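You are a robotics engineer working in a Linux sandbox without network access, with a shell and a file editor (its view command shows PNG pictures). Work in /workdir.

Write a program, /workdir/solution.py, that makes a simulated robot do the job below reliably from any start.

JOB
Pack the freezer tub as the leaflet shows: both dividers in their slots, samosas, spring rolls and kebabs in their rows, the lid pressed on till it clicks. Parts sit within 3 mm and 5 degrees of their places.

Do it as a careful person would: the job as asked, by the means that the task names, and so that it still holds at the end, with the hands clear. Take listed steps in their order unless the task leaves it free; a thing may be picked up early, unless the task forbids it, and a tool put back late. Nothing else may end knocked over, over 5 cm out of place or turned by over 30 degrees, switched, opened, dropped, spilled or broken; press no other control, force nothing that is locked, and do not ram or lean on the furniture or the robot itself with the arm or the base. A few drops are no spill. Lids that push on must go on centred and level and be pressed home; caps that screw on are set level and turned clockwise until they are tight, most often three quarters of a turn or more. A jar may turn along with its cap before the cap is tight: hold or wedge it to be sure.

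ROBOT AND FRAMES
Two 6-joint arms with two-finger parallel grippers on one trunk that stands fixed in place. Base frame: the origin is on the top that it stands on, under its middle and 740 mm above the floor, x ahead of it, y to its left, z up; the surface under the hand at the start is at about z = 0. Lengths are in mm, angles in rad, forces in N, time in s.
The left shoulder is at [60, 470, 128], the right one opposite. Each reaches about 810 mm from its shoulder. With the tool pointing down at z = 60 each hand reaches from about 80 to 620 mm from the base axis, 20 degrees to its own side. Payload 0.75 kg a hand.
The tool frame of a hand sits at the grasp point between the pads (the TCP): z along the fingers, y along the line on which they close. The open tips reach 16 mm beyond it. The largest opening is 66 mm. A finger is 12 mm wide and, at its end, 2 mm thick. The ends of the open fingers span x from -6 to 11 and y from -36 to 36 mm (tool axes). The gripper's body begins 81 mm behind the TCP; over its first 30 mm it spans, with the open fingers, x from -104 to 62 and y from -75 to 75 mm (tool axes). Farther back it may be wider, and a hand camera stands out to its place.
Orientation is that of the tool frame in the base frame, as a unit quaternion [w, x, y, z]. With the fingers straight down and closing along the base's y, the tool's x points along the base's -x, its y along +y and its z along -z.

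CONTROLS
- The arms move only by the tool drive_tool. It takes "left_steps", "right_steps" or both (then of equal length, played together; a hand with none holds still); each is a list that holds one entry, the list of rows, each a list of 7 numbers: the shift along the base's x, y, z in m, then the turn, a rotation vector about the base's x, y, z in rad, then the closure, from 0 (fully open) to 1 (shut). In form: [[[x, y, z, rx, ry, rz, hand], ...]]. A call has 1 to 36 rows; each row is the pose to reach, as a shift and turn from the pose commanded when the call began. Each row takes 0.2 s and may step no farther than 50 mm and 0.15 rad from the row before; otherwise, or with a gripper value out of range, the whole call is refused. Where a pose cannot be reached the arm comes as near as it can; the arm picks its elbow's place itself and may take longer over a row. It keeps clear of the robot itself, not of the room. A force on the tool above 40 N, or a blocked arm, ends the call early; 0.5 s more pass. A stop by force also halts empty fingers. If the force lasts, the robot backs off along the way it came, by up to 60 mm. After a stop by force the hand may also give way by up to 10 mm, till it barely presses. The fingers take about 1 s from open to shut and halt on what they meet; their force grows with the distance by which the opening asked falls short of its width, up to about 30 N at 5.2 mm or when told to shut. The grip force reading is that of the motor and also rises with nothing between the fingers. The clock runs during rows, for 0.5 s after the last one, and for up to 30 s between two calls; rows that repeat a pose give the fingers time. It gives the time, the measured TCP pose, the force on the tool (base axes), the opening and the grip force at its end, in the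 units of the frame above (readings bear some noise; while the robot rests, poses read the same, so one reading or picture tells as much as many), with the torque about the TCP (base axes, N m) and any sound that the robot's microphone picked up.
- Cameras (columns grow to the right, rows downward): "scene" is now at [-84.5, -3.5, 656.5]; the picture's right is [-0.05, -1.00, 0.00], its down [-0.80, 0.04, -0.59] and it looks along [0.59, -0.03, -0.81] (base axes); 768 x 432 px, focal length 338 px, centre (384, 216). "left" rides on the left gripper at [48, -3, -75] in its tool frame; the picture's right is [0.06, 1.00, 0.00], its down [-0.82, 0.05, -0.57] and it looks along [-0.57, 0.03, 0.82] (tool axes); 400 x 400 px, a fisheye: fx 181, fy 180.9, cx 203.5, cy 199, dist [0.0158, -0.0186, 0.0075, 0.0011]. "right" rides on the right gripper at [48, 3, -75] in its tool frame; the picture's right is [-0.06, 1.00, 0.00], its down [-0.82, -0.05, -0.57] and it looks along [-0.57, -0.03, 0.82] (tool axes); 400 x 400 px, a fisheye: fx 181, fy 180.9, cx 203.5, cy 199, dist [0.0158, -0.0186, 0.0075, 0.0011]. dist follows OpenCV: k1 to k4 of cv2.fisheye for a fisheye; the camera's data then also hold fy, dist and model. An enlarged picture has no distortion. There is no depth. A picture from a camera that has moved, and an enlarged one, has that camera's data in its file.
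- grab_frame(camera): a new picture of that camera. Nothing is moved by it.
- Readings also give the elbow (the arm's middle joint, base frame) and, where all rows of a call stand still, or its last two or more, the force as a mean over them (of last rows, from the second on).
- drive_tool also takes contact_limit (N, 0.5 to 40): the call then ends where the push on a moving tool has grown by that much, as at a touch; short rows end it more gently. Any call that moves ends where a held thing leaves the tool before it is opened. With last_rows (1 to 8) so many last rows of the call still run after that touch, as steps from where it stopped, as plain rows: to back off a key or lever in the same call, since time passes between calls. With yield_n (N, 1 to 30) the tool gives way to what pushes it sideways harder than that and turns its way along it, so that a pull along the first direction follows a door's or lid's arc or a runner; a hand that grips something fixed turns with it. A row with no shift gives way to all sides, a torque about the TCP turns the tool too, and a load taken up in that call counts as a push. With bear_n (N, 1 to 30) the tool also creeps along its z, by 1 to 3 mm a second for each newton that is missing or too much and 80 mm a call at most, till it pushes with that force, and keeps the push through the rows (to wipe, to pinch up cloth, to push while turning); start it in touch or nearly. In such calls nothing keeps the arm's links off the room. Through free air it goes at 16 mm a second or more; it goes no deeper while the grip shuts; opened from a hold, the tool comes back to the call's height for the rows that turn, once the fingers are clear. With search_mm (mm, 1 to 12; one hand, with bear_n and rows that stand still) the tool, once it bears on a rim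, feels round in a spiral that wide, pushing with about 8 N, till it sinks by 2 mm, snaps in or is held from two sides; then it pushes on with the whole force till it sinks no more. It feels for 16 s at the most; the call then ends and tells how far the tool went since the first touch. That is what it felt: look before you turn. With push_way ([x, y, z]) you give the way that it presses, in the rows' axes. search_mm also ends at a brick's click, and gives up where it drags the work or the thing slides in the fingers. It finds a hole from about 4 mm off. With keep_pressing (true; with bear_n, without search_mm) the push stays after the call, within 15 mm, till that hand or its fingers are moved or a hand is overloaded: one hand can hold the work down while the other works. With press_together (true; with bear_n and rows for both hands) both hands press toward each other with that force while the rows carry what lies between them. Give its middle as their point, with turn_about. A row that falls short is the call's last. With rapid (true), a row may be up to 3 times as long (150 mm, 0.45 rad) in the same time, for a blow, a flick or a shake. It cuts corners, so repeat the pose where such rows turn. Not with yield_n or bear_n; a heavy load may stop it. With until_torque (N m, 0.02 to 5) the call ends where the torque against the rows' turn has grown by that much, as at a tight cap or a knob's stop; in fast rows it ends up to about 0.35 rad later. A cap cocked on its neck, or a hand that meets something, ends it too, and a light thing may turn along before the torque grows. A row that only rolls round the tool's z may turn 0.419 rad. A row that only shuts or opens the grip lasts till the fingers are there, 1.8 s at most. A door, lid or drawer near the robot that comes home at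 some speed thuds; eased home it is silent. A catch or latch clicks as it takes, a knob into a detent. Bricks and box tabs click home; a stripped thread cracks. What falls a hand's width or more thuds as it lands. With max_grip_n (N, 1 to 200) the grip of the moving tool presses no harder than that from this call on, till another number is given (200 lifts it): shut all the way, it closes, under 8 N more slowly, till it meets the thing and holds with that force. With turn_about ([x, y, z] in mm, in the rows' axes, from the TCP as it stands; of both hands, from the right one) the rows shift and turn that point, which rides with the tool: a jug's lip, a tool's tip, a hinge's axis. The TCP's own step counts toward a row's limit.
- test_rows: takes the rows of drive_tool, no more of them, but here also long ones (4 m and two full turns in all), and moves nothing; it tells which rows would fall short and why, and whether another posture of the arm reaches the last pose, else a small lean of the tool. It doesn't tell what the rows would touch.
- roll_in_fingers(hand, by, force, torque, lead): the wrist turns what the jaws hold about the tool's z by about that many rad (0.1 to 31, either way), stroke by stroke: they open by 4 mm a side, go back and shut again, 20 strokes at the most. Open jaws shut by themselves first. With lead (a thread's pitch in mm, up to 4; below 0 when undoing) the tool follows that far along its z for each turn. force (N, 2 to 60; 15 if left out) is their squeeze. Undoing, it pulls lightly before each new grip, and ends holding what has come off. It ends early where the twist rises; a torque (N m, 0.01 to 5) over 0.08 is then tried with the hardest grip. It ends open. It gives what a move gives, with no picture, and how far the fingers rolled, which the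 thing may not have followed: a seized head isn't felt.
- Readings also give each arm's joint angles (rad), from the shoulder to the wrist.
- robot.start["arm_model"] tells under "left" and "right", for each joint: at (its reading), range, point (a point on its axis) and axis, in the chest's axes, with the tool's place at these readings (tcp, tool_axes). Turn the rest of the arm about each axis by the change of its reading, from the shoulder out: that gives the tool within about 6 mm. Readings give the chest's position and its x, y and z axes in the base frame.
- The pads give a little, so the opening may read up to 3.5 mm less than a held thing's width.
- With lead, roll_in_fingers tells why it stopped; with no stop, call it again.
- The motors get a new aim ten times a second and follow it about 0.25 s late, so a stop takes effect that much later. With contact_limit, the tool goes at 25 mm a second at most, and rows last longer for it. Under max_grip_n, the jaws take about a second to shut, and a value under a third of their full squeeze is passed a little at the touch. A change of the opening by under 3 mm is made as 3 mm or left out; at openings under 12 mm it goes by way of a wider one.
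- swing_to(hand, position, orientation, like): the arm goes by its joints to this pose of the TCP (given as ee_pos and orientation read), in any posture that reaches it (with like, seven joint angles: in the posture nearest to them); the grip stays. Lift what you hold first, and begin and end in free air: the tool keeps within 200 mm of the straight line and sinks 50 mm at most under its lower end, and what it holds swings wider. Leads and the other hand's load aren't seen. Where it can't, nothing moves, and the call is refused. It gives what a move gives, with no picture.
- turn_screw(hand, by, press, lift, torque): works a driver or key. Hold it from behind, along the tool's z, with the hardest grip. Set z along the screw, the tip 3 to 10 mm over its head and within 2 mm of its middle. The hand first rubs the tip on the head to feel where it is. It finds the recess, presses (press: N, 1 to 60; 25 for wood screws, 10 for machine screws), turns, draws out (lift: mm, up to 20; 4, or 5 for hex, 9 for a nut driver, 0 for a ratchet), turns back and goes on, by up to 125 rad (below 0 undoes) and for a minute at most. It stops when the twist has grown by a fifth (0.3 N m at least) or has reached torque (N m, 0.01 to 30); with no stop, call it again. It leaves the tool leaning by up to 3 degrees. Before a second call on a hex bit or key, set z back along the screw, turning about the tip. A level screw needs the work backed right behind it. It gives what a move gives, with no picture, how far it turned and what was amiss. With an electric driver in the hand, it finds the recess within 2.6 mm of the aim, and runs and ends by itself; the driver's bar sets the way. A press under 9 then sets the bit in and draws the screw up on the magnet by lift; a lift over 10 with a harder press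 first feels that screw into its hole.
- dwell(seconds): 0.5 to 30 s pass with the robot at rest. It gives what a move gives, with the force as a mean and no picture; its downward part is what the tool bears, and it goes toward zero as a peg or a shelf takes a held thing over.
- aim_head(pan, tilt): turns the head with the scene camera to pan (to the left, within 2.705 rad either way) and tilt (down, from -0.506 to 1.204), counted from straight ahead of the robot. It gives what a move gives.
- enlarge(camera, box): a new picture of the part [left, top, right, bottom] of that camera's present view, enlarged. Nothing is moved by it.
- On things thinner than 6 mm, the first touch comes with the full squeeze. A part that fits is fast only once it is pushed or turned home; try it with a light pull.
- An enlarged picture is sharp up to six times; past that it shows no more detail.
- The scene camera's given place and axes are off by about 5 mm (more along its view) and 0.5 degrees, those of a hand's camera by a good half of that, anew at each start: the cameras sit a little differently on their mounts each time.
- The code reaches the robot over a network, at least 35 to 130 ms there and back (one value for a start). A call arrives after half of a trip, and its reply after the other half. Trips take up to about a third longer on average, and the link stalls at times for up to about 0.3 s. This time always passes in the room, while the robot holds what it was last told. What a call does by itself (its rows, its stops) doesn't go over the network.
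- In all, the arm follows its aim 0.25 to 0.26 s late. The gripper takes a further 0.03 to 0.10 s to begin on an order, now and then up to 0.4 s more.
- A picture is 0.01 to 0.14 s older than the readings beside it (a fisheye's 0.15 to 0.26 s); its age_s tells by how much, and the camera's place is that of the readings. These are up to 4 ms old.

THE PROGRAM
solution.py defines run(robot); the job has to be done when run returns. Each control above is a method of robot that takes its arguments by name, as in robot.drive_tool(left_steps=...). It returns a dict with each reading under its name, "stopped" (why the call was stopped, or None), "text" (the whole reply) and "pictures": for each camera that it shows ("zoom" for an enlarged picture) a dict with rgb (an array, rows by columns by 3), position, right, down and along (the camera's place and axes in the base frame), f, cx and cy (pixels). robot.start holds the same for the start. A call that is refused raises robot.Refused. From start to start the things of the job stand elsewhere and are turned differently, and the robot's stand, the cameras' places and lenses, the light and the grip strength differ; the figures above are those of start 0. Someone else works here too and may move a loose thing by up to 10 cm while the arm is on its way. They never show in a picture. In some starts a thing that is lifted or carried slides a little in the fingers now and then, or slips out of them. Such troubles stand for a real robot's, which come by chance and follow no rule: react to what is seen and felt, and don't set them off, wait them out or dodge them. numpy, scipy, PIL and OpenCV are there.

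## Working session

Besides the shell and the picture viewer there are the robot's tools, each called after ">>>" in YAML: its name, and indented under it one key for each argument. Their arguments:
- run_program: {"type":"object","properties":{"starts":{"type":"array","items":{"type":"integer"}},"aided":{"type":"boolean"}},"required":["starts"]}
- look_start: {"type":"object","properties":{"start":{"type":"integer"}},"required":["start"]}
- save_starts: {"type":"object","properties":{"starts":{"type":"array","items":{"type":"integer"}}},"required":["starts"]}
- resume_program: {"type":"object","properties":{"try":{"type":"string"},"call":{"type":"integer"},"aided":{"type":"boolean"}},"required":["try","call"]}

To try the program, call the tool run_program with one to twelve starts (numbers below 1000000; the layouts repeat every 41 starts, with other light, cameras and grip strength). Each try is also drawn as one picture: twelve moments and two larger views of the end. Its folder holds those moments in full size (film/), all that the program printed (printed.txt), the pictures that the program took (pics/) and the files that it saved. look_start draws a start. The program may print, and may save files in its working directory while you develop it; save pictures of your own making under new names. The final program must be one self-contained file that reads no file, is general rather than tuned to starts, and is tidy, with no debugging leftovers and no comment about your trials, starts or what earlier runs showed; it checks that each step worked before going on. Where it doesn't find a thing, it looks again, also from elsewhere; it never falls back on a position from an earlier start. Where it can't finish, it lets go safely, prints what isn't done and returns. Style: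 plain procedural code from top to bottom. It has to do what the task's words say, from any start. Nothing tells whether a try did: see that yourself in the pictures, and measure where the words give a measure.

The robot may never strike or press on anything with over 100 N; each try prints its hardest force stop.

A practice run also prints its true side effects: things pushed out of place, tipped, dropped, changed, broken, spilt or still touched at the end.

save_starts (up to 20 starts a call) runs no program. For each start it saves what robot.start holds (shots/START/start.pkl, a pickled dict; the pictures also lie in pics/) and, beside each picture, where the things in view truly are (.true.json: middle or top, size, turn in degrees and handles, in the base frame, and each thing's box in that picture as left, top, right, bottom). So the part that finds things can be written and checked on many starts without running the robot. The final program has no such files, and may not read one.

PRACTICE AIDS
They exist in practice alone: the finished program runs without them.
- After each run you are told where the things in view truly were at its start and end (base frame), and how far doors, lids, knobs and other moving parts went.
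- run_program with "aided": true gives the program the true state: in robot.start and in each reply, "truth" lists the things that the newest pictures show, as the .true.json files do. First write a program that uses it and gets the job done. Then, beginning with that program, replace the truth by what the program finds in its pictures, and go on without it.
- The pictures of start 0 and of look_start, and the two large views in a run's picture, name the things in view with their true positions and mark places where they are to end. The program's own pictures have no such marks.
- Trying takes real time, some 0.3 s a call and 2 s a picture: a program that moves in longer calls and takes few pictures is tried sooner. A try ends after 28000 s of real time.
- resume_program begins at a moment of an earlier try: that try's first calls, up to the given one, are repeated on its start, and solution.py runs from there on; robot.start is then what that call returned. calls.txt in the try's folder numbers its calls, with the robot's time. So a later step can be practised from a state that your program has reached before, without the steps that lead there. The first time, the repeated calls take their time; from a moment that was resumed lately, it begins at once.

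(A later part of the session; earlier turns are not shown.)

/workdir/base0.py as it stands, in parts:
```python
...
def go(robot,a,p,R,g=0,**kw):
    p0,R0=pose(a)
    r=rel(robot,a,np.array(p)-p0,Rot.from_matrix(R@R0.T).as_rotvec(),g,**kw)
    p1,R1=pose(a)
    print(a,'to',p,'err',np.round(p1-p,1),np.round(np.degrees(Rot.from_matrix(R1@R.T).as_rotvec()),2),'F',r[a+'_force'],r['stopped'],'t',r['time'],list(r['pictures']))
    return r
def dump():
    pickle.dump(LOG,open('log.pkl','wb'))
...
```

View /workdir/tmp/a.png

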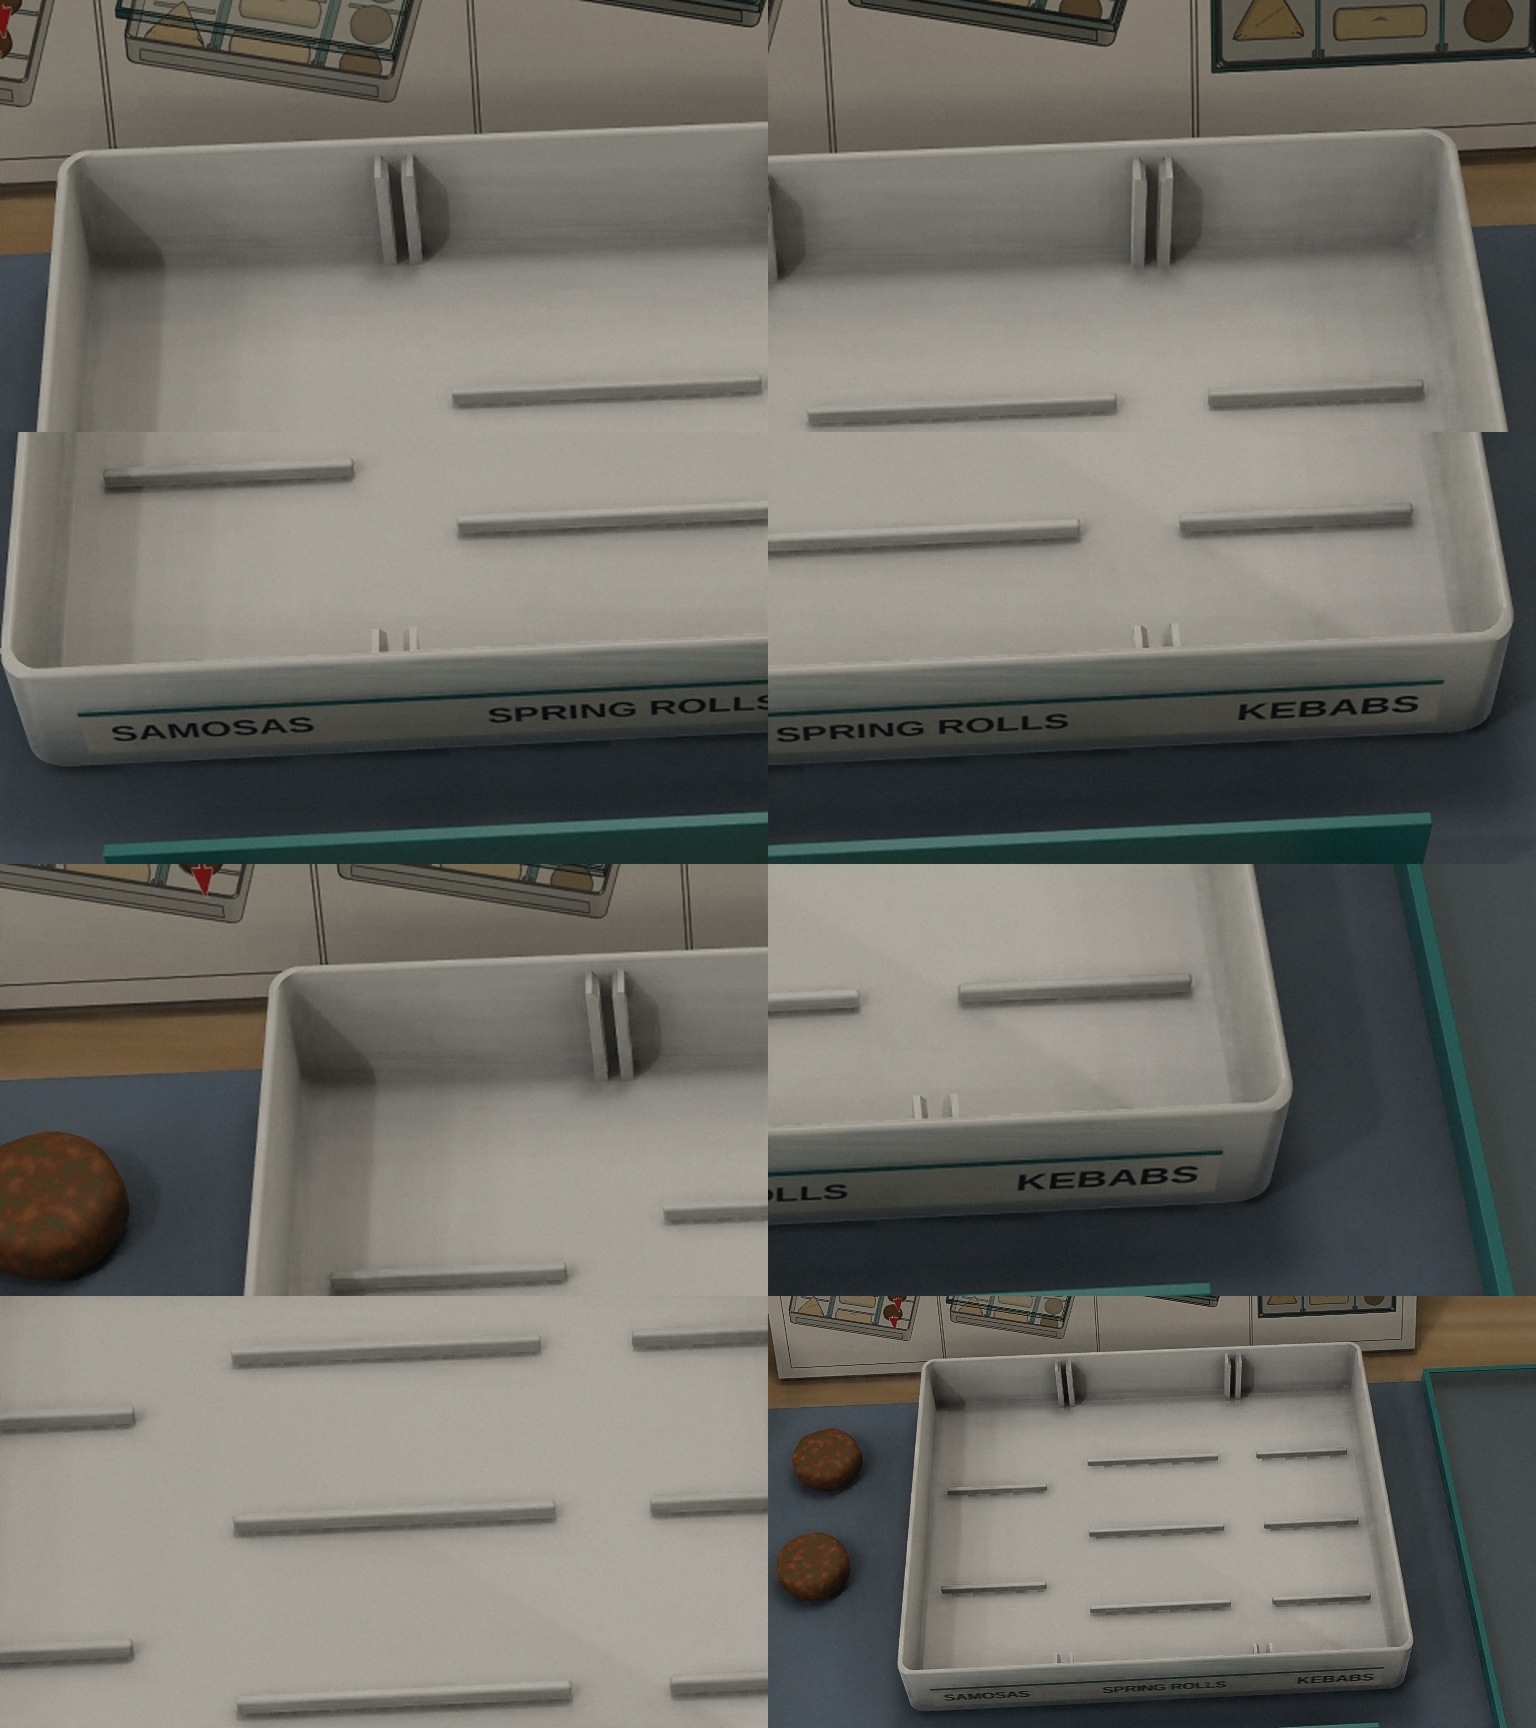

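View /workdir/tmp/b.png

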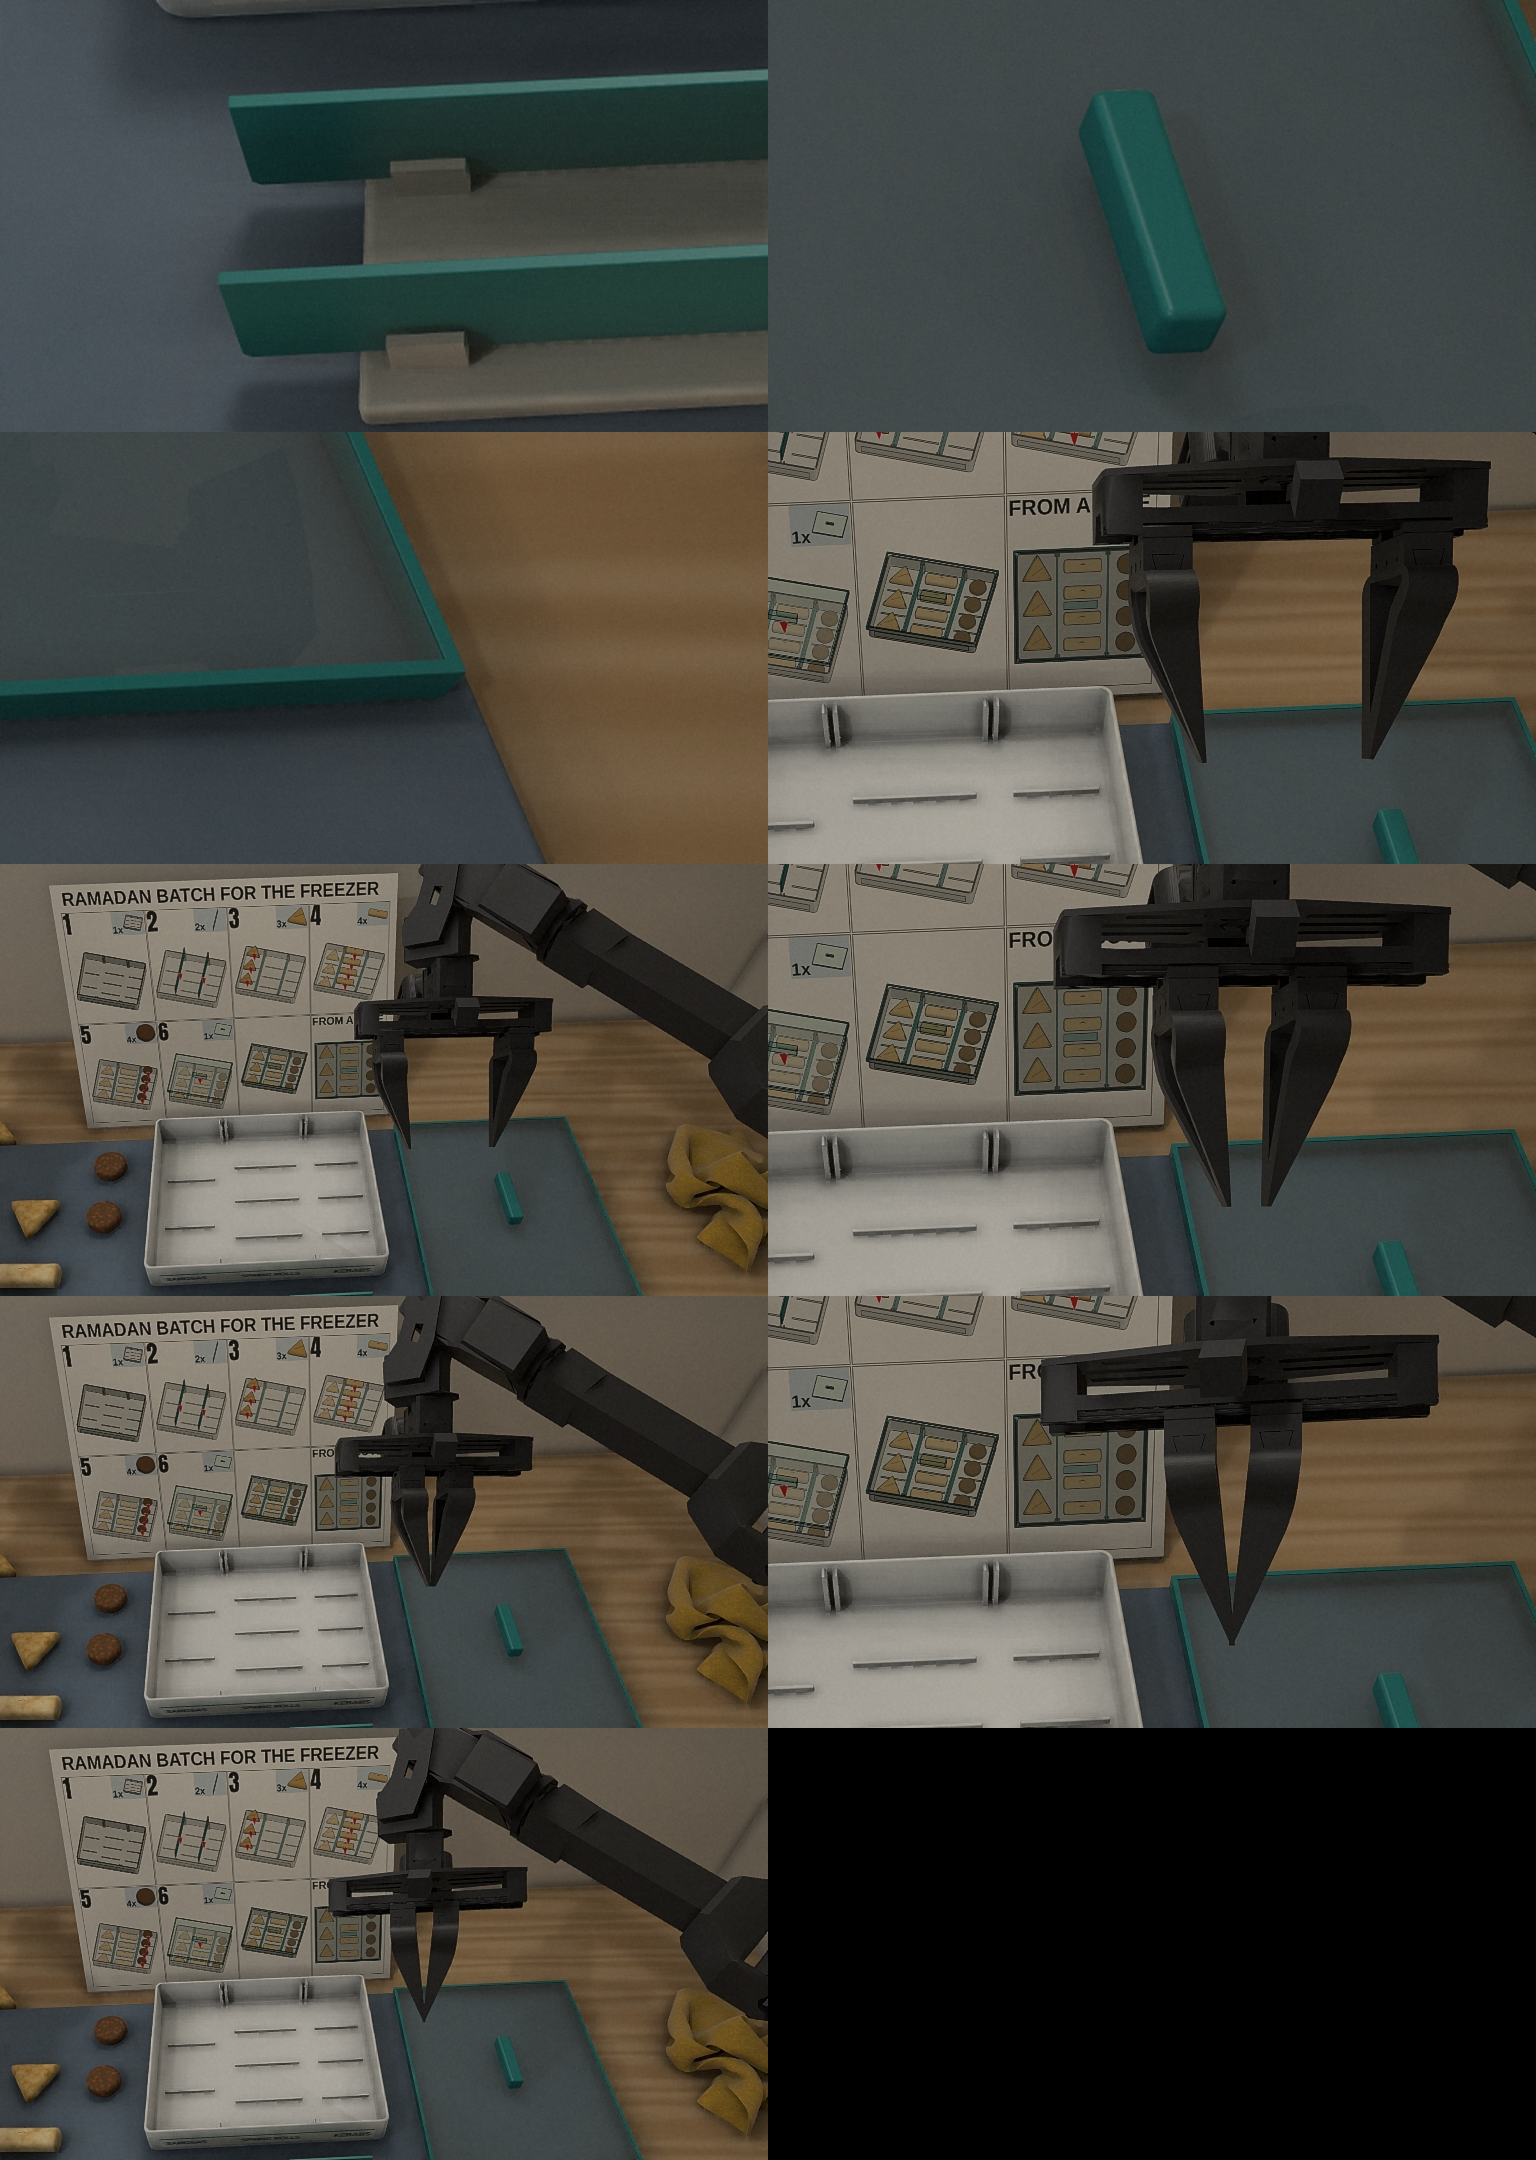

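```bash
cd /workdir; cat > an.py <<'EOF'
import numpy as np, pickle, cv2
from scipy.spatial.transform import Rotation as Rot
from scipy.optimize import least_squares
np.set_printoptions(precision=2,suppress=True,linewidth=170)
def qR(q): return Rot.from_quat([q[1],q[2],q[3],q[0]]).as_matrix()
def T_(R=np.eye(3),p=(0,0,0)):
    T=np.eye(4);T[:3,:3]=R;T[:3,3]=p;return T
def camT(c): 
    R=np.stack([c['right'],c['down'],c['along']],1);u,_,v=np.linalg.svd(R);return T_(u@v,c['position'])
def ap(T,P): return np.asarray(P,float)@T[:3,:3].T+T[:3,3]
def expT(x): return T_(Rot.from_rotvec(x[3:6]).as_matrix(),x[:3])
def logT(T): return np.r_[T[:3,3],Rot.from_matrix(T[:3,:3]).as_rotvec()]
inv=np.linalg.inv
def pix(c,Q):
    x,y,z=Q[...,0],Q[...,1],Q[...,2]
    if c.get('model')=='fisheye':
        r=np.hypot(x,y)+1e-9;th=np.arctan2(r,z);k=c['dist']
        td=th*(1+k[0]*th**2+k[1]*th**4+k[2]*th**6+k[3]*th**8)
        return np.stack([c['cx']+c['f']*td*x/r,c['cy']+c['fy']*td*y/r],-1)
    return np.stack([c['cx']+c['f']*x/z,c['cy']+c['f']*y/z],-1)
def ray(c,uv):
    uv=np.asarray(uv,float)
    x=(uv[...,0]-c['cx'])/c['f'];y=(uv[...,1]-c['cy'])/c.get('fy',c['f'])
    if c.get('model')=='fisheye':
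        td=np.hypot(x,y)+1e-9;th=td.copy();k=c['dist']
        for _ in range(8): th=td/(1+k[0]*th**2+k[1]*th**4+k[2]*th**6+k[3]*th**8)
        return np.stack([np.sin(th)*x/td,np.sin(th)*y/td,np.cos(th)],-1)
    d=np.stack([x,y,np.ones_like(x)],-1);return d/np.linalg.norm(d,axis=-1,keepdims=True)
def hit(c,C,uv,z):
    d=ray(c,uv)@C[:3,:3].T
    return C[:3,3]+d*((z-C[2,3])/d[...,2:3])
def load(run): return pickle.load(open(run+'/log.pkl','rb'))
def ortho(c,C,z,x0,x1,y0,y1,s=4):
    # top view, x up, y left
    xs=np.arange(x1,x0,-1/s);ys=np.arange(y1,y0,-1/s)
    X,Y=np.meshgrid(xs,ys,indexing='ij')
    uv=pix(c,ap(inv(C),np.stack([X,Y,X*0+z],-1))).astype(np.float32)
    return cv2.remap(c['rgb'],uv[...,0],uv[...,1],cv2.INTER_CUBIC)
def save(f,im): cv2.imwrite(f,np.ascontiguousarray(im[...,::-1]))
EOF
cat > t1.py <<'EOF'
from an import *
L=load('runs/005_start0')
Z=[r['pictures']['zoom'] for t,r in L if t in('tub','tuball')]
for z in Z: print(z['f'],z['cx'],z['cy'])
# manual points (pic, px, py)
c=Z[7];C=camT(c)
# outer rim edges as point lists: (pic,u,v,edge)
def edge(z,p0,p1,n=20,R=6,pol=1):
    g=cv2.GaussianBlur(z['rgb'].astype(np.float32).mean(2),(0,0),0.8)
    p0=np.array(p0,float);p1=np.array(p1,float);t=(p1-p0)/np.linalg.norm(p1-p0);nr=np.array([t[1],-t[0]])
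    out=[]
    s=np.arange(-R,R+.01,.1)
    for a in np.linspace(0,1,n):
        q=(p0+(p1-p0)*a)[None]+s[:,None]*nr
        v=cv2.remap(g,q[None,:,0].astype(np.float32),q[None,:,1].astype(np.float32),cv2.INTER_CUBIC)[0]
        d=-(v[10:]-v[:-10]);k=np.argmax(d*pol);out.append(q[k+5])
    return np.array(out)
E=[]
# clockwise: normal points outward ; bright inside
E.append((0,edge(Z[0],(100,150),(760,122)),0,515))
E.append((1,edge(Z[1],(10,155),(640,130)),0,515))
E.append((4,edge(Z[4],(245,420),(268,140)),1,127))
E.append((2,edge(Z[2],(3,200),(17,10)),1,127))
E.append((1,edge(Z[1],(692,160),(738,420)),1,-143))
E.append((5,edge(Z[5],(486,10),(522,200)),1,-143))
E.append((2,edge(Z[2],(760,214),(40,246),R=4),0,289))
E.append((3,edge(Z[3],(710,209),(10,213+0),R=4),0,289))
for k,e,ax,v in E: print(k,ax,v,hit(Z[k],C,e,54)[::4,ax])
EOF
python3 t1.py
```

```text
3241.0 681.6 600.0
3241.0 268.8 619.2
3241.0 681.6 -52.8
3241.0 201.6 -33.6
3241.0 892.8 552.0
3241.0 -19.2 4.8
3241.0 460.8 264.0
1364.6 416.3 252.4
0 0 515 [509.1  509.56 510.1  510.35 510.78]
1 0 515 [510.13 510.38 510.98 511.16 511.73]
4 1 127 [128.02 128.18 128.29 128.46 128.61]
2 1 127 [127.65 127.36 127.45 127.5  127.63]
1 1 -143 [-139.78 -139.82 -139.94 -140.15 -140.29]
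5 1 -143 [-140.59 -140.77 -140.85 -140.9  -140.96]
2 0 289 [286.47 286.05 286.16 285.74 285.25]
3 0 289 [287.66 287.91 290.05 291.29 291.74]
```

```bash
cd /workdir; cat >> t1.py <<'EOF'
E=E[:7]
def res(x):
    Cx=C@expT(x)
    return np.concatenate([hit(Z[k],Cx,e,54)[:,ax]-v for k,e,ax,v in E]+[x[:3]/20,x[3:]*20])
s=least_squares(res,np.zeros(6),loss='soft_l1',f_scale=0.3);print(s.x[:3],np.degrees(s.x[3:]),np.std(s.fun))
Cx=C@expT(s.x)
def uvw(k,p,z):
    P=hit(Z[k],Cx,np.array(p,float),z);return np.round([-(P[1]+8),P[0]-402],1)
print('ribs bottom near corners, floor z=14.5')
for k,p in ((0,(453,408)),(0,(761,393)),(1,(41,426)),(1,(349,414)),(1,(442,409)),(1,(655,399)),(2,(106,59)),(2,(353,47)),(2,(459,108)),(3,(312,109)),(3,(413,103)),(3,(644,93)),(6,(236,240)),(6,(555,226)),(4,(332,427)),(4,(566,418))):
    print(k,p,uvw(k,p,14.5))
print('far rails bottom')
for k,p in ((0,(385,264)),(0,(396,264)),(0,(411,263)),(0,(423,263)),(1,(364,265)),(1,(377,265)),(1,(390,264)),(1,(402,264))): print(k,p,uvw(k,p,14.5))
print('near rails top z=50')
for k,p in ((2,(372,198)),(2,(379,198)),(2,(410,196)),(2,(417,196)),(3,(366,195)),(3,(373,195)),(3,(404,193)),(3,(411,193))): print(k,p,uvw(k,p,50))
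pickle.dump(Cx,open('tmp/Cx0.pkl','wb'))
# leaflet corners
L2=cv2.imread('runs/002_start0/pics/001_zoom.png');import json
cz=json.load(open('runs/002_start0/pics/001_zoom.json'))
print('leaflet foot',hit(cz,Cx,np.array([[163,428.],[650,405]]),0))
for p in ((103,40),(663,19)):
    print([hit(cz,Cx,np.array(p,float),z) for z in (150,200,220,240,260)])
print('mat corners');cs=L[0][1]['pictures']['scene']
print(hit(cs,Cx,np.array([[205,186.],[161,312],[584,291]]),12))
Zs=[r['pictures']['zoom'] for t,r in L if t in('rack','knob','lidcorner')]
print('rack',hit(Zs[0],Cx,np.array([[362,412.],[366,180]]),20),hit(Zs[0],Cx,np.array([[219,272.],[220,284],[229,97]]),56))
print('knob',hit(Zs[1],Cx,np.array([[325,93.],[388,92],[395,320],[458,312]]),41))
print('lid',hit(Zs[2],Cx,np.array([[463,241.],[445,226]]),23))
EOF
python3 t1.py | tail -n +17
python3 - <<'EOF'
from an import *
L=load('runs/005_start0')
ims=[r['pictures'] for t,r in L if t=='cal']
W=np.vstack([np.hstack([list(ims[i*4+j+k].values())[0]['rgb'] for j in range(4)]) for i,k in ((0,0),(1,0),(0,30))])
save('tmp/a.png',W)
EOF
```

```text
[ 1.82 -1.93 -2.47] [ 0.05 -0.01  0.45] 0.12347213248193452
ribs bottom near corners, floor z=14.5
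0 (453, 408) [-36.3  53.7]
0 (761, 393) [43.6 54.2]
1 (41, 426) [-36.1  54.1]
1 (349, 414) [43.7 53.5]
1 (442, 409) [68.  53.8]
1 (655, 399) [123.6  54.1]
2 (106, 59) [-121.1  -36.9]
2 (353, 47) [-61.5 -36.8]
2 (459, 108) [-36.1 -55.9]
3 (312, 109) [ 43.6 -55.2]
3 (413, 103) [ 67.9 -54.8]
3 (644, 93) [123.5 -55.1]
6 (236, 240) [-36.   -0.7]
6 (555, 226) [43.5 -0.9]
4 (332, 427) [-121.1   36.3]
4 (566, 418) [-61.6  35.9]
far rails bottom
0 (385, 264) [-53.9 104.9]
0 (396, 264) [-51.  104.7]
0 (411, 263) [-47.  104.9]
0 (423, 263) [-43.8 104.7]
1 (364, 265) [ 51.3 105.4]
1 (377, 265) [ 54.8 105.2]
1 (390, 264) [ 58.3 105.4]
1 (402, 264) [ 61.5 105.2]
near rails top z=50
2 (372, 198) [ -53.8 -102.4]
2 (379, 198) [ -52.3 -102.5]
2 (410, 196) [ -45.4 -102.4]
2 (417, 196) [ -43.9 -102.5]
3 (366, 195) [  51.3 -102.5]
3 (373, 195) [  52.9 -102.6]
3 (404, 193) [  59.8 -102.5]
3 (411, 193) [  61.4 -102.6]
leaflet foot [[ 557.27  233.79    0.  ]
 [ 560.43 -192.24    0.  ]]
[array([930.88, 300.58, 150.  ]), array([831.26, 270.57, 200.  ]), array([791.41, 258.57, 220.  ]), array([751.57, 246.56, 240.  ]), array([711.72, 234.56, 260.  ])]
[array([ 937.28, -243.46,  150.  ]), array([ 837.03, -220.1 ,  200.  ]), array([ 796.94, -210.75,  220.  ]), array([ 756.84, -201.41,  240.  ]), array([ 716.74, -192.06,  260.  ])]
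mat corners
[[ 513.77  424.78   12.  ]
 [ 182.07  425.12   12.  ]
 [ 179.38 -425.13   12.  ]]
rack [[189.86  75.92  20.  ]
 [243.35  76.55  20.  ]] [[205.96 101.06  56.  ]
 [203.31 100.72  56.  ]
 [245.75 101.13  56.  ]]
knob [[ 411.3  -296.45   41.  ]
 [ 410.73 -312.02   41.  ]
 [ 342.36 -295.51   41.  ]
 [ 343.81 -310.84   41.  ]]
lid [[ 239.09 -421.17   23.  ]
 [ 242.98 -418.64   23.  ]]
```

View /workdir/tmp/a.png

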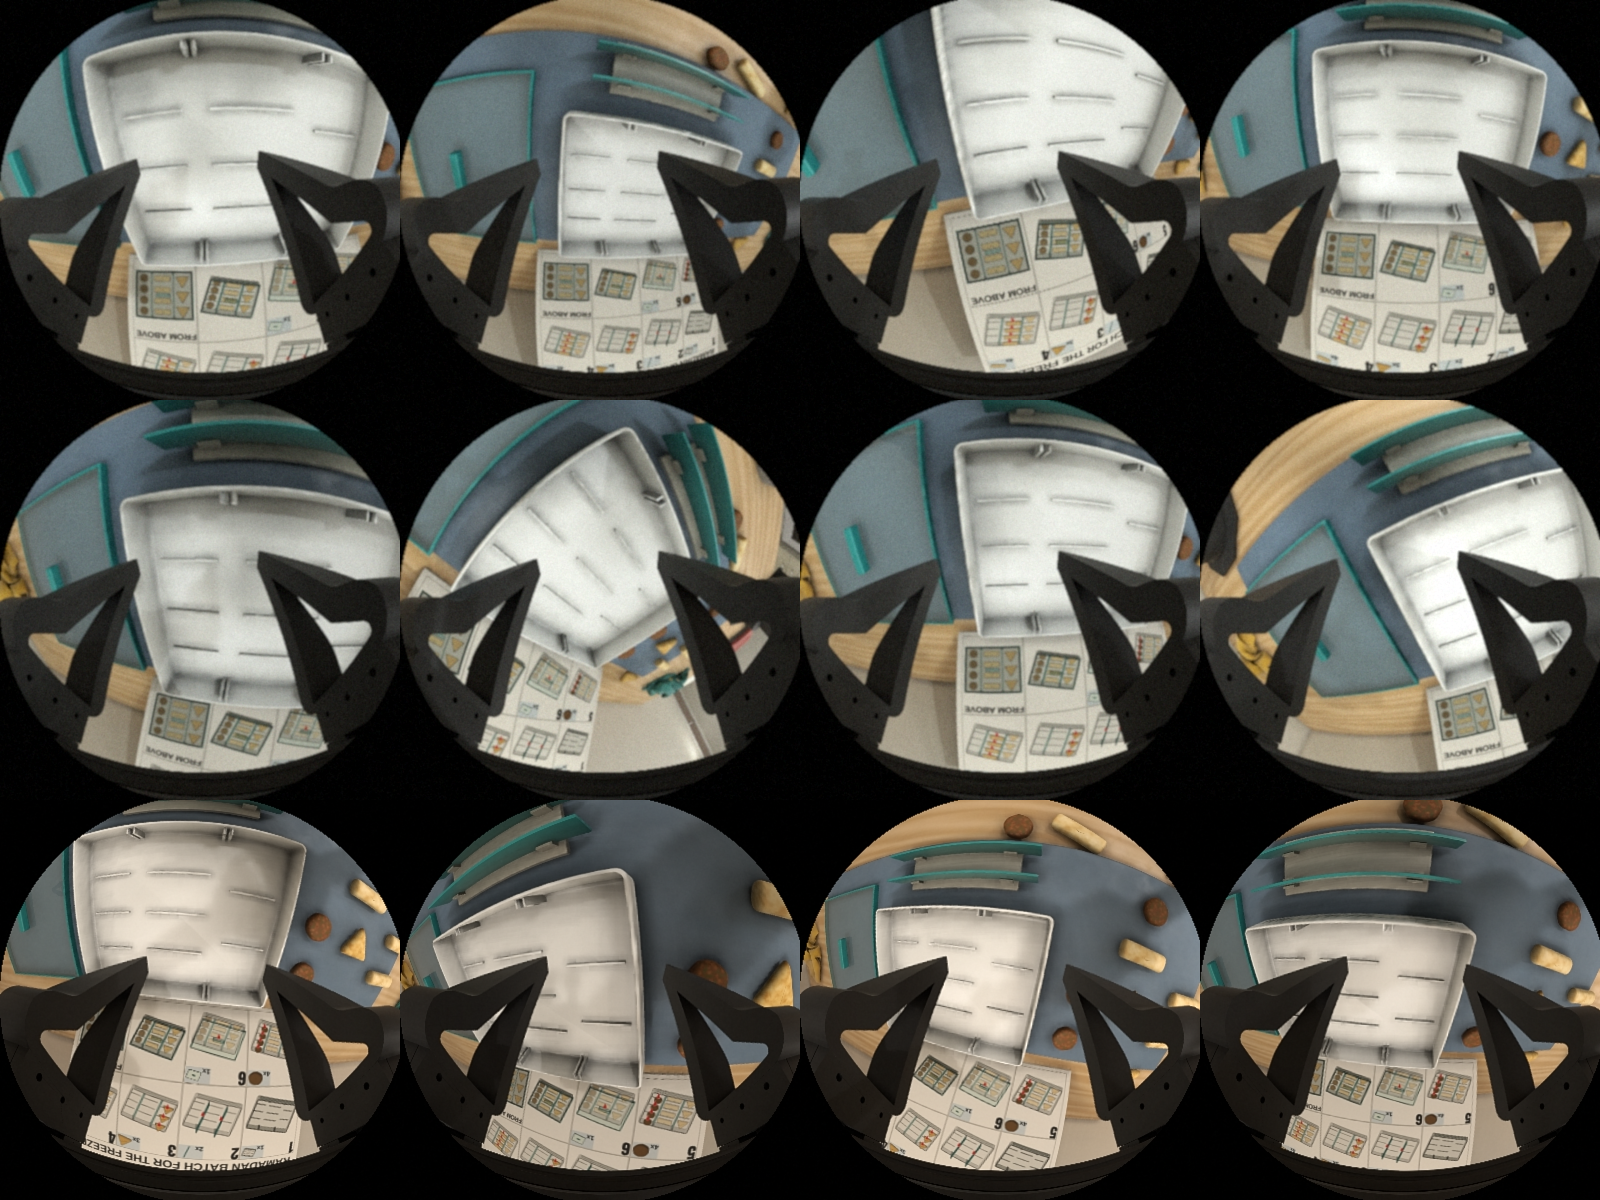

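```bash
cd /workdir; cat >> an.py <<'EOF'
def seg(a,b,step):
    a=np.array(a,float);b=np.array(b,float);L=np.linalg.norm(b-a);n=max(2,int(L/step))
    P=a+(b-a)*np.linspace(0,1,n)[:,None];return P,np.tile((b-a)/L,(n,1))
def sample(img,uv):
    return cv2.remap(img,uv[...,0].astype(np.float32),uv[...,1].astype(np.float32),cv2.INTER_LINEAR,borderMode=cv2.BORDER_REPLICATE)
# arm kinematics
def fk(arm,q):
    sy=470 if arm=='left' else -470
    q1=-q[0] if arm=='left' else q[0]
    return None
EOF
cat > t2.py <<'EOF'
from an import *
import sys
L=load('runs/005_start0')
TUB=T_(np.eye(3),[402,-8,12])
def model(cp,a=112.6,b=134.6):
    out=[]
    # outer top edges : point, tangent, outward dir
    for s in (1,-1):
        if s*cp[0]<a-3: P,T=seg([s*a,-b+8,42],[s*a,b-8,42],4);out.append((P,T,np.tile([s,0,0],(len(P),1)),np.zeros(len(P))))
        if s*cp[1]<b-3: P,T=seg([-a+8,s*b,42],[a-8,s*b,42],4);out.append((P,T,np.tile([0,s,0],(len(P),1)),np.zeros(len(P))))
    # ribs centre lines
    for (u0,u1,vs) in ((-121,-61,(-36,36)),(-36.5,43.5,(-54,0,54)),(67,123,(-54,0,54))):
        for v in vs:
            P,T=seg([v,-u0-3,6],[v,-u1+3,6],6);out.append((P,T,np.tile([1,0,0],(len(P),1)),np.ones(len(P))))
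    # dividers in rack: teal top edges
    for x in (245-402,205-402):
        s=np.sign(x-cp[0])
        P,T=seg([x+s*1.5,-105,44],[x+s*1.5,105,44],6);out.append((P,T,np.tile([s,0,0],(len(P),1)),np.ones(len(P))*2))
    # lid left edge
    P,T=seg([378-402-130,-304+117+8,11],[378-402+130,-304+117+8,11],6);
    P,T=seg([378-402-139,-304+8-110,11],[378-402-139,-304+8+110,11],6);out.append((P,T,np.tile([-1,0,0],(len(P),1)),np.ones(len(P))*2))
    P,T=seg([378-402+139,-304+8-110,11],[378-402+139,-304+8+110,11],6);out.append((P,T,np.tile([1,0,0],(len(P),1)),np.ones(len(P))*2))
    return [np.concatenate(x) for x in zip(*out)]
def track(c,C0):
    rgb=c['rgb'].astype(np.float32);g=cv2.GaussianBlur(rgb.mean(2),(0,0),0.6)
    teal=cv2.GaussianBlur(rgb[...,1]-rgb[...,0]*0.5-rgb[...,2]*0.5,(0,0),0.8)
    bad=cv2.dilate((cv2.GaussianBlur(rgb.max(2),(0,0),1)<52).astype(np.uint8),np.ones((7,7))).astype(np.float32)
    M=inv(C0)@TUB
    for R in (18,12,8,5,3,2,2):
        P,T,N,K=model(inv(M)[:3,3])
        uv=pix(c,ap(M,P));t=pix(c,ap(M,P+T))-uv;t/=np.linalg.norm(t,axis=1,keepdims=True)
        n=np.stack([t[:,1],-t[:,0]],1);n*=np.sign(((pix(c,ap(M,P+N))-uv)*n).sum(1))[:,None]
        s=np.arange(-R-4,R+4.01,0.25)
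        q=uv[:,None]+s[None,:,None]*n[:,None]
        v=sum(sample(g,q+k*t[:,None]) for k in (-1,0,1))/3;w=sample(teal,q)
        e0=v[:,12:-20]-v[:,20:-12]
        e1=2*v[:,16:-16]-v[:,6:-26]-v[:,26:-6]
        e2=(w[:,12:-20]-w[:,20:-12])*2
        e=np.where(K[:,None]==0,e0,np.where(K[:,None]==1,e1,e2))
        e=e*(sample(bad,q)[:,16:-16]<0.1)
        k=e.argmax(1);st=e.max(1);off=s[16:-16][k]
        ok=(st>8)&(k>0)&(k<e.shape[1]-1)&(np.hypot(*(uv-200).T)<195)&(uv.min(1)>3)&(uv.max(1)<396)&(sample(bad,uv[None])[0]<0.1)
        if R>5: ok&=K==0
        wt=np.where(K==1,0.4,1)[ok]
        tgt=(uv+off[:,None]*n)[ok]
        def res(x): return np.r_[((pix(c,ap(expT(x)@M,P[ok]))-tgt)*n[ok]).sum(1)*wt,x[:3]*0.02*R/3,x[3:]*R/3]
        r=least_squares(res,np.zeros(6),loss='cauchy',f_scale=max(0.3,R/6));M=expT(r.x)@M
    return TUB@inv(M),ok.sum(),np.median(np.abs(r.fun)),(uv,ok,tgt)
out=[];ims=[]
for i,(t,r) in enumerate(L):
    if t!='cal': continue
    a,c=list(r['pictures'].items())[0];m=L[i-1][1]
    C0=camT(c);C,n,e,dbg=track(c,C0)
    Tl=T_(qR(m[a+'_orientation']),m[a+'_ee_pos'])
    Tt=C@inv(C0)@Tl
    d=logT(inv(Tl)@Tt)
    print(a,n,round(e,2),'base dp',Tt[:3,3]-Tl[:3,3],'dr',np.degrees(Tl[:3,:3]@d[3:]),'tool',d[:3],np.degrees(d[3:]),np.array(m[a+'_joint angles'])[[0,1,3,4,5,6]])
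    out.append((a,m,C0,C,n,e))
    im=cv2.resize(c['rgb'],None,fx=2,fy=2)
    for p in dbg[0]: cv2.circle(im,tuple((p*2+.5).round().astype(int)),1,(255,0,0),-1)
    ims.append(im)
pickle.dump(out,open('tmp/cal.pkl','wb'))
save('tmp/a.png',np.vstack([np.hstack([ims[0],ims[5]]),np.hstack([ims[31],ims[32]])]))
EOF
python3 t2.py
```

```text
right 195 0.2 base dp [ 6.46 -1.2  -1.95] dr [ 0.23  1.76 -0.33] tool [-6.42 -1.28  2.02] [-0.24  1.75  0.35] [ 0.93  0.59  1.1  -0.01  1.43  0.92]
right 255 0.26 base dp [ 7.25  2.92 -2.13] dr [ 0.31  1.86 -0.13] tool [-7.72  1.04  2.19] [-0.7   1.72  0.32] [0.93 0.21 1.47 0.09 1.39 0.7 ]
right 129 0.19 base dp [-60.63  23.03  36.29] dr [-10.31   1.61  -0.74] tool [ 49.67  31.91 -45.15] [10.18  1.79 -1.61] [ 0.8   0.31  1.59 -0.05  0.91  0.82]
right 235 0.23 base dp [ 7.86  0.79 -3.02] dr [-0.1   2.02  0.17] tool [-7.92  0.15  2.95] [-0.07  2.02 -0.19] [0.92 0.76 0.58 0.   1.81 0.83]
right 187 0.23 base dp [ 7.12 -1.41 -2.66] dr [ 0.52  2.08 -0.34] tool [-7.35 -0.92  2.21] [-0.54  2.1  -0.15] [ 0.98  0.67  1.03 -0.04  1.67  0.98]
right 166 0.24 base dp [ 7.4  46.32  3.41] dr [-5.96  3.76  3.21] tool [-43.14  17.24   7.31] [-0.45  7.61 -1.34] [ 0.76  0.43  1.31  0.29  1.33 -0.33]
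right 155 0.24 base dp [11.8  -3.89 -8.99] dr [ 2.08  5.31 -0.97] tool [-11.46  -4.08   9.35] [-2.17  5.27  0.99] [ 0.87  0.45  1.21 -0.03  1.47  0.85]
right 226 0.22 base dp [ 9.64 -7.36 -5.79] dr [ 2.8   3.19 -0.45] tool [-12.62  -2.46   3.91] [-1.34  4.05 -0.23] [0.89 0.44 1.27 0.14 1.59 1.29]
right 206 0.2 base dp [ 7.31 -0.14 -2.07] dr [0.13 2.09 0.16] tool [-7.42  0.01  1.65] [-0.12  2.07 -0.34] [ 0.86  0.87  0.45 -0.01  1.93  0.86]
right 244 0.24 base dp [ 11.95 -16.64  -7.55] dr [ 3.97  3.93 -0.69] tool [-18.9   -7.48   7.98] [-1.24  5.46  0.59] [ 0.97  0.5   1.04 -0.01  1.62  1.53]
right 222 0.23 base dp [ 7.81  0.08 -1.28] dr [-0.33  1.91 -0.18] tool [-7.59 -0.18  2.22] [0.37 1.85 0.45] [ 0.95  0.51  1.01 -0.01  1.42  0.95]
right 248 0.24 base dp [ 7.04 -6.65 -3.74] dr [0.28 1.64 0.47] tool [-9.7  -1.65  3.3 ] [ 0.68  1.51 -0.5 ] [0.9  0.99 0.25 0.05 1.95 1.49]
right 198 0.28 base dp [ 7.03 -4.59 -2.84] dr [ 1.26  2.1  -0.33] tool [-7.12 -4.51  2.75] [-1.25  2.11  0.27] [1.02 0.62 0.99 0.01 1.55 1.03]
right 107 0.23 base dp [-30.6   28.49  -2.92] dr [-9.27  1.19 -0.16] tool [39.7  13.44  0.17] [ 8.89 -2.59 -1.27] [ 1.07  0.45  1.2  -0.11  1.35  1.5 ]
right 231 0.24 base dp [ 7.19  0.31 -2.04] dr [0.4  1.95 0.05] tool [-7.46  0.35  0.43] [-0.36  1.96  0.03] [0.77 0.78 0.74 0.22 1.72 0.81]
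right 195 0.22 base dp [ 9.8  -2.1  -7.22] dr [ 1.87  3.63 -0.47] tool [-10.08  -0.64   7.11] [-1.34  3.86  0.43] [0.85 0.34 1.41 0.01 1.4  0.99]
right 285 0.24 base dp [ 6.82  1.36 -3.84] dr [0.49 1.71 0.06] tool [-7.23  1.44  2.94] [-0.47  1.71 -0.14] [0.78 0.41 1.13 0.08 1.71 0.79]
right 243 0.25 base dp [ 12.17 -10.15 -12.6 ] dr [ 3.43  4.74 -0.67] tool [-15.11  -9.18   9.86] [-2.67  5.17  0.91] [0.84 0.45 1.12 0.16 1.54 1.01]
right 216 0.23 base dp [ 5.22 -1.82 -5.83] dr [-0.1   2.41  0.21] tool [-5.37 -1.72  5.73] [ 0.15  2.41 -0.21] [0.89 0.93 0.32 0.02 1.91 0.91]
right 219 0.24 base dp [4.41 7.36 1.41] dr [ 0.62  2.13 -0.2 ] tool [-8.24  2.7  -0.62] [-1.92  0.99  0.55] [ 0.62  0.53  1.3   0.36  1.4  -0.22]
right 139 0.25 base dp [35.29 47.85 44.3 ] dr [-14.17  17.75  -2.28] tool [-37.02  53.43 -35.66] [14.05 17.41  4.52] [0.87 0.14 1.54 0.08 1.33 0.85]
right 90 0.01 base dp [-4.32 -5.15 -5.35] dr [ 0.83  2.1  -0.1 ] tool [ 1.5  -6.57  5.33] [0.25 2.25 0.1 ] [ 0.93  0.28  1.34 -0.01  1.52  1.41]
right 275 0.24 base dp [ 8.07 -2.16 -3.86] dr [0.25 2.02 0.44] tool [-8.54 -1.24  3.19] [-0.13  1.87 -0.91] [ 0.93  0.88  0.35 -0.04  2.17  0.93]
right 297 0.11 base dp [ 7.99 -7.76 -2.28] dr [0.21 2.01 0.09] tool [-10.99   2.56   1.4 ] [1.58 1.25 0.1 ] [0.93 0.67 0.82 0.07 1.58 1.94]
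right 274 0.19 base dp [ 7.6  -3.62 -2.87] dr [0.17 1.54 0.56] tool [-8.46 -1.18  2.46] [ 0.34  1.53 -0.49] [0.9  0.91 0.28 0.06 1.93 1.24]
right 240 0.24 base dp [ 1.38  2.36 -3.17] dr [ 0.24  1.85 -0.25] tool [-2.52  0.4   3.31] [-1.65  0.86  0.3 ] [ 1.05  0.4   1.34 -0.07  1.35  0.09]
right 125 0.21 base dp [ -6.08   8.51 -15.29] dr [-11.31  -4.07   1.63] tool [ 7.78 11.56 12.21] [11.11 -4.31 -2.25] [ 1.01  0.37  1.43 -0.23  1.45  1.03]
right 257 0.22 base dp [ 7.47  1.63 -1.79] dr [-0.16  1.93 -0.06] tool [-7.59  0.78  1.83] [-0.06  1.94  0.06] [ 0.89  0.47  1.07 -0.    1.59  0.78]
right 306 0.25 base dp [ 7.63 -0.02 -2.3 ] dr [0.59 1.86 0.44] tool [-7.96 -0.13  0.43] [-0.49  1.89 -0.45] [0.88 0.54 0.99 0.23 1.72 0.9 ]
right 234 0.24 base dp [ 3.88  2.52 -3.56] dr [ 0.26  2.27 -0.41] tool [-4.95 -0.14  3.09] [-1.72  1.56 -0.04] [ 0.98  0.56  1.05 -0.13  1.69  0.25]
left 277 0.24 base dp [ 2.52 -8.77  6.33] dr [-2.52 -1.37  2.53] tool [-2.51 -8.66 -6.49] [ 2.53 -1.34 -2.54] [ 0.89  0.92  0.28 -0.01  1.96  0.89]
left 194 0.19 base dp [  1.67 -10.11   0.59] dr [-0.74 -0.06  3.12] tool [-4.33 -9.2   1.45] [ 0.79 -0.96 -2.95] [0.78 0.33 1.59 0.24 1.15 0.42]
left 306 0.24 base dp [ 1.38 -6.47 -0.82] dr [-0.86 -0.14  3.26] tool [-1.64 -6.21  1.76] [ 1.43 -0.75 -2.97] [0.81 0.32 1.31 0.26 1.5  0.79]
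left 89 0.02 base dp [-20.24 -24.33  10.44] dr [ 3.97 -0.42  2.72] tool [ 19.43 -24.99 -10.42] [-3.99 -0.32 -2.69] [1.03 0.41 1.28 0.   1.45 1.  ]
left 182 0.2 base dp [ 1.37 -5.38 -1.23] dr [-0.91 -0.41  3.13] tool [-1.58 -5.22  1.61] [ 1.47 -0.77 -2.84] [0.7  0.59 1.06 0.21 1.55 0.7 ]
left 151 0.02 base dp [-0.82 -2.44 -0.39] dr [-2.28 -0.97  2.54] tool [ 2.53 -0.48  0.43] [ 1.95  1.   -2.79] [ 0.88  0.5   1.22 -0.08  1.27  1.92]
left 244 0.23 base dp [ 1.66 -5.67 -1.16] dr [-1.55 -0.56  2.63] tool [-1.7  -5.64  1.21] [ 1.61 -0.61 -2.58] [0.79 0.49 1.07 0.03 1.59 0.78]
left 97 0.08 base dp [  4.48 -20.75   0.76] dr [6.87 0.39 3.06] tool [ 11.03 -18.01   2.33] [-5.41 -4.93 -1.76] [ 0.78  0.33  1.36 -0.05  1.24  1.54]
left 224 0.1 base dp [ 0.97 -5.8  -2.13] dr [-0.96 -0.64  3.03] tool [-1.4  -5.64  2.3 ] [ 1.62 -0.84 -2.69] [0.76 0.53 1.16 0.21 1.55 0.76]
left 185 0.19 base dp [-0.47 -5.25 -2.53] dr [-2.04 -1.21  2.71] tool [ 0.7  -5.26  2.45] [ 2.13 -1.06 -2.7 ] [0.9  0.51 1.23 0.   1.41 0.94]
left 267 0.23 base dp [ 0.08 -8.08  0.68] dr [-2.2  -0.15  2.26] tool [-0.36 -8.06 -0.8 ] [ 1.52 -0.12 -2.76] [ 1.06  0.56  0.88 -0.24  1.58  1.03]
left 131 0.01 base dp [-18.16 -44.15 -10.09] dr [-1.24 -8.6   3.2 ] tool [  0.7  -45.09  18.62] [-1.8  -8.92 -1.68] [0.7  0.39 1.31 0.19 1.42 0.31]
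left 122 0.07 base dp [-41.06 -18.27  10.96] dr [ 2.35 -1.97  2.26] tool [ 40.77 -18.61 -11.48] [-2.39 -1.93 -2.24] [ 0.97  0.36  1.32 -0.01  1.47  0.96]
left 243 0.2 base dp [ 0.32 -4.31  0.07] dr [-1.8 -0.6  2.5] tool [ 1.82 -3.87  0.64] [ 1.91 -0.08 -2.49] [0.88 0.68 0.82 0.05 1.47 1.38]
left 103 0.09 base dp [-40.68 -10.93   7.53] dr [ 1.73 -3.31  2.41] tool [ 41.47 -10.42   1.54] [-1.16 -3.46 -2.54] [0.88 0.39 1.46 0.2  1.38 0.85]
left 148 0.19 base dp [-0.   -3.4  -1.54] dr [-1.65 -0.97  2.74] tool [ 2.59 -2.25  1.47] [ 1.77  0.65 -2.76] [ 0.87  0.34  1.33 -0.01  1.5   1.72]
left 187 0.24 base dp [-0.54 -5.44 -2.05] dr [-1.73 -0.8   3.19] tool [ 0.45 -5.71  1.14] [ 2.   -0.25 -3.13] [ 1.05  0.74  0.83 -0.01  1.77  1.06]
left 223 0.17 base dp [-0.28 -6.67 -1.99] dr [-1.64 -0.53  2.68] tool [-2.28 -6.47  1.23] [ 1.42 -0.81 -2.73] [ 0.99  0.74  0.68 -0.07  1.81  0.59]
left 174 0.21 base dp [-0.76 -6.8  -2.75] dr [-0.97 -1.77  2.22] tool [ 0.72 -6.85  2.62] [ 0.95 -1.73 -2.25] [ 0.87  0.42  1.39 -0.01  1.34  0.87]
left 107 0.02 base dp [ -5.17 -26.77 -18.72] dr [ 7.7  -2.65  1.16] tool [  6.98 -30.49  10.75] [-7.9  -2.25 -0.36] [ 1.04  0.79  0.53 -0.29  1.93  0.93]
left 102 0.18 base dp [  4.89 -18.64   0.65] dr [7.1  0.72 3.34] tool [ -4.55 -18.23  -4.32] [-6.89  1.29 -3.61] [ 0.81  0.69  0.84 -0.08  1.78  0.81]
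left 87 0.04 base dp [ 24.52   3.58 -13.33] dr [-7.37 15.73  6.63] tool [-20.77 -13.14  13.7 ] [-4.64 16.81 -6.45] [ 0.83  0.41  1.4  -0.02  1.34  1.53]
left 254 0.24 base dp [ 0.17 -4.32 -2.26] dr [-2.13 -0.94  2.69] tool [-0.18 -4.57  1.7 ] [ 2.14 -0.6  -2.77] [ 0.99  0.65  0.71 -0.07  1.89  0.97]
left 115 0.01 base dp [-0.44 -4.57 -3.16] dr [-0.63 -1.67  2.41] tool [ 2.1  -4.6   2.35] [ 1.45 -0.7  -2.53] [0.87 0.54 1.24 0.01 1.61 1.29]
left 200 0.25 base dp [ 1.13 -6.83 -0.73] dr [-1.58 -0.4   2.88] tool [-1.07 -6.83  0.77] [ 1.62 -0.41 -2.85] [0.89 0.35 1.45 0.02 1.34 0.9 ]
left 147 0.39 base dp [ -7.13   1.7  -23.  ] dr [-9.94  0.85  4.86] tool [10.27 -6.95 20.71] [ 6.29 -5.89 -7.  ] [ 1.02  0.35  1.39 -0.18  1.25  0.25]
left 133 0.22 base dp [ 8.85 -2.89 -9.95] dr [-2.54  5.28  3.85] tool [-10.07  -3.95   8.3 ] [ 2.99  5.67 -2.84] [0.81 0.59 1.07 0.01 1.66 0.81]
left 126 0.01 base dp [-0.31 -2.96 -0.89] dr [-1.41 -1.35  2.77] tool [ 2.68 -1.35  0.81] [ 1.84  0.53 -2.79] [ 0.78  0.56  1.09 -0.01  1.52  1.78]
left 200 0.12 base dp [-0.53 -7.47 -0.64] dr [-1.59 -1.67  2.21] tool [ 1.1  -7.41 -0.62] [ 1.71 -1.15 -2.44] [ 0.86  0.94  0.24 -0.12  2.1   0.88]
left 86 0.03 base dp [  3.54   1.19 -10.78] dr [-2.81  0.66  3.38] tool [-1.42 -0.34 11.32] [ 1.32  1.88 -3.81] [ 0.89  0.47  1.29 -0.2   1.31  1.49]
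```

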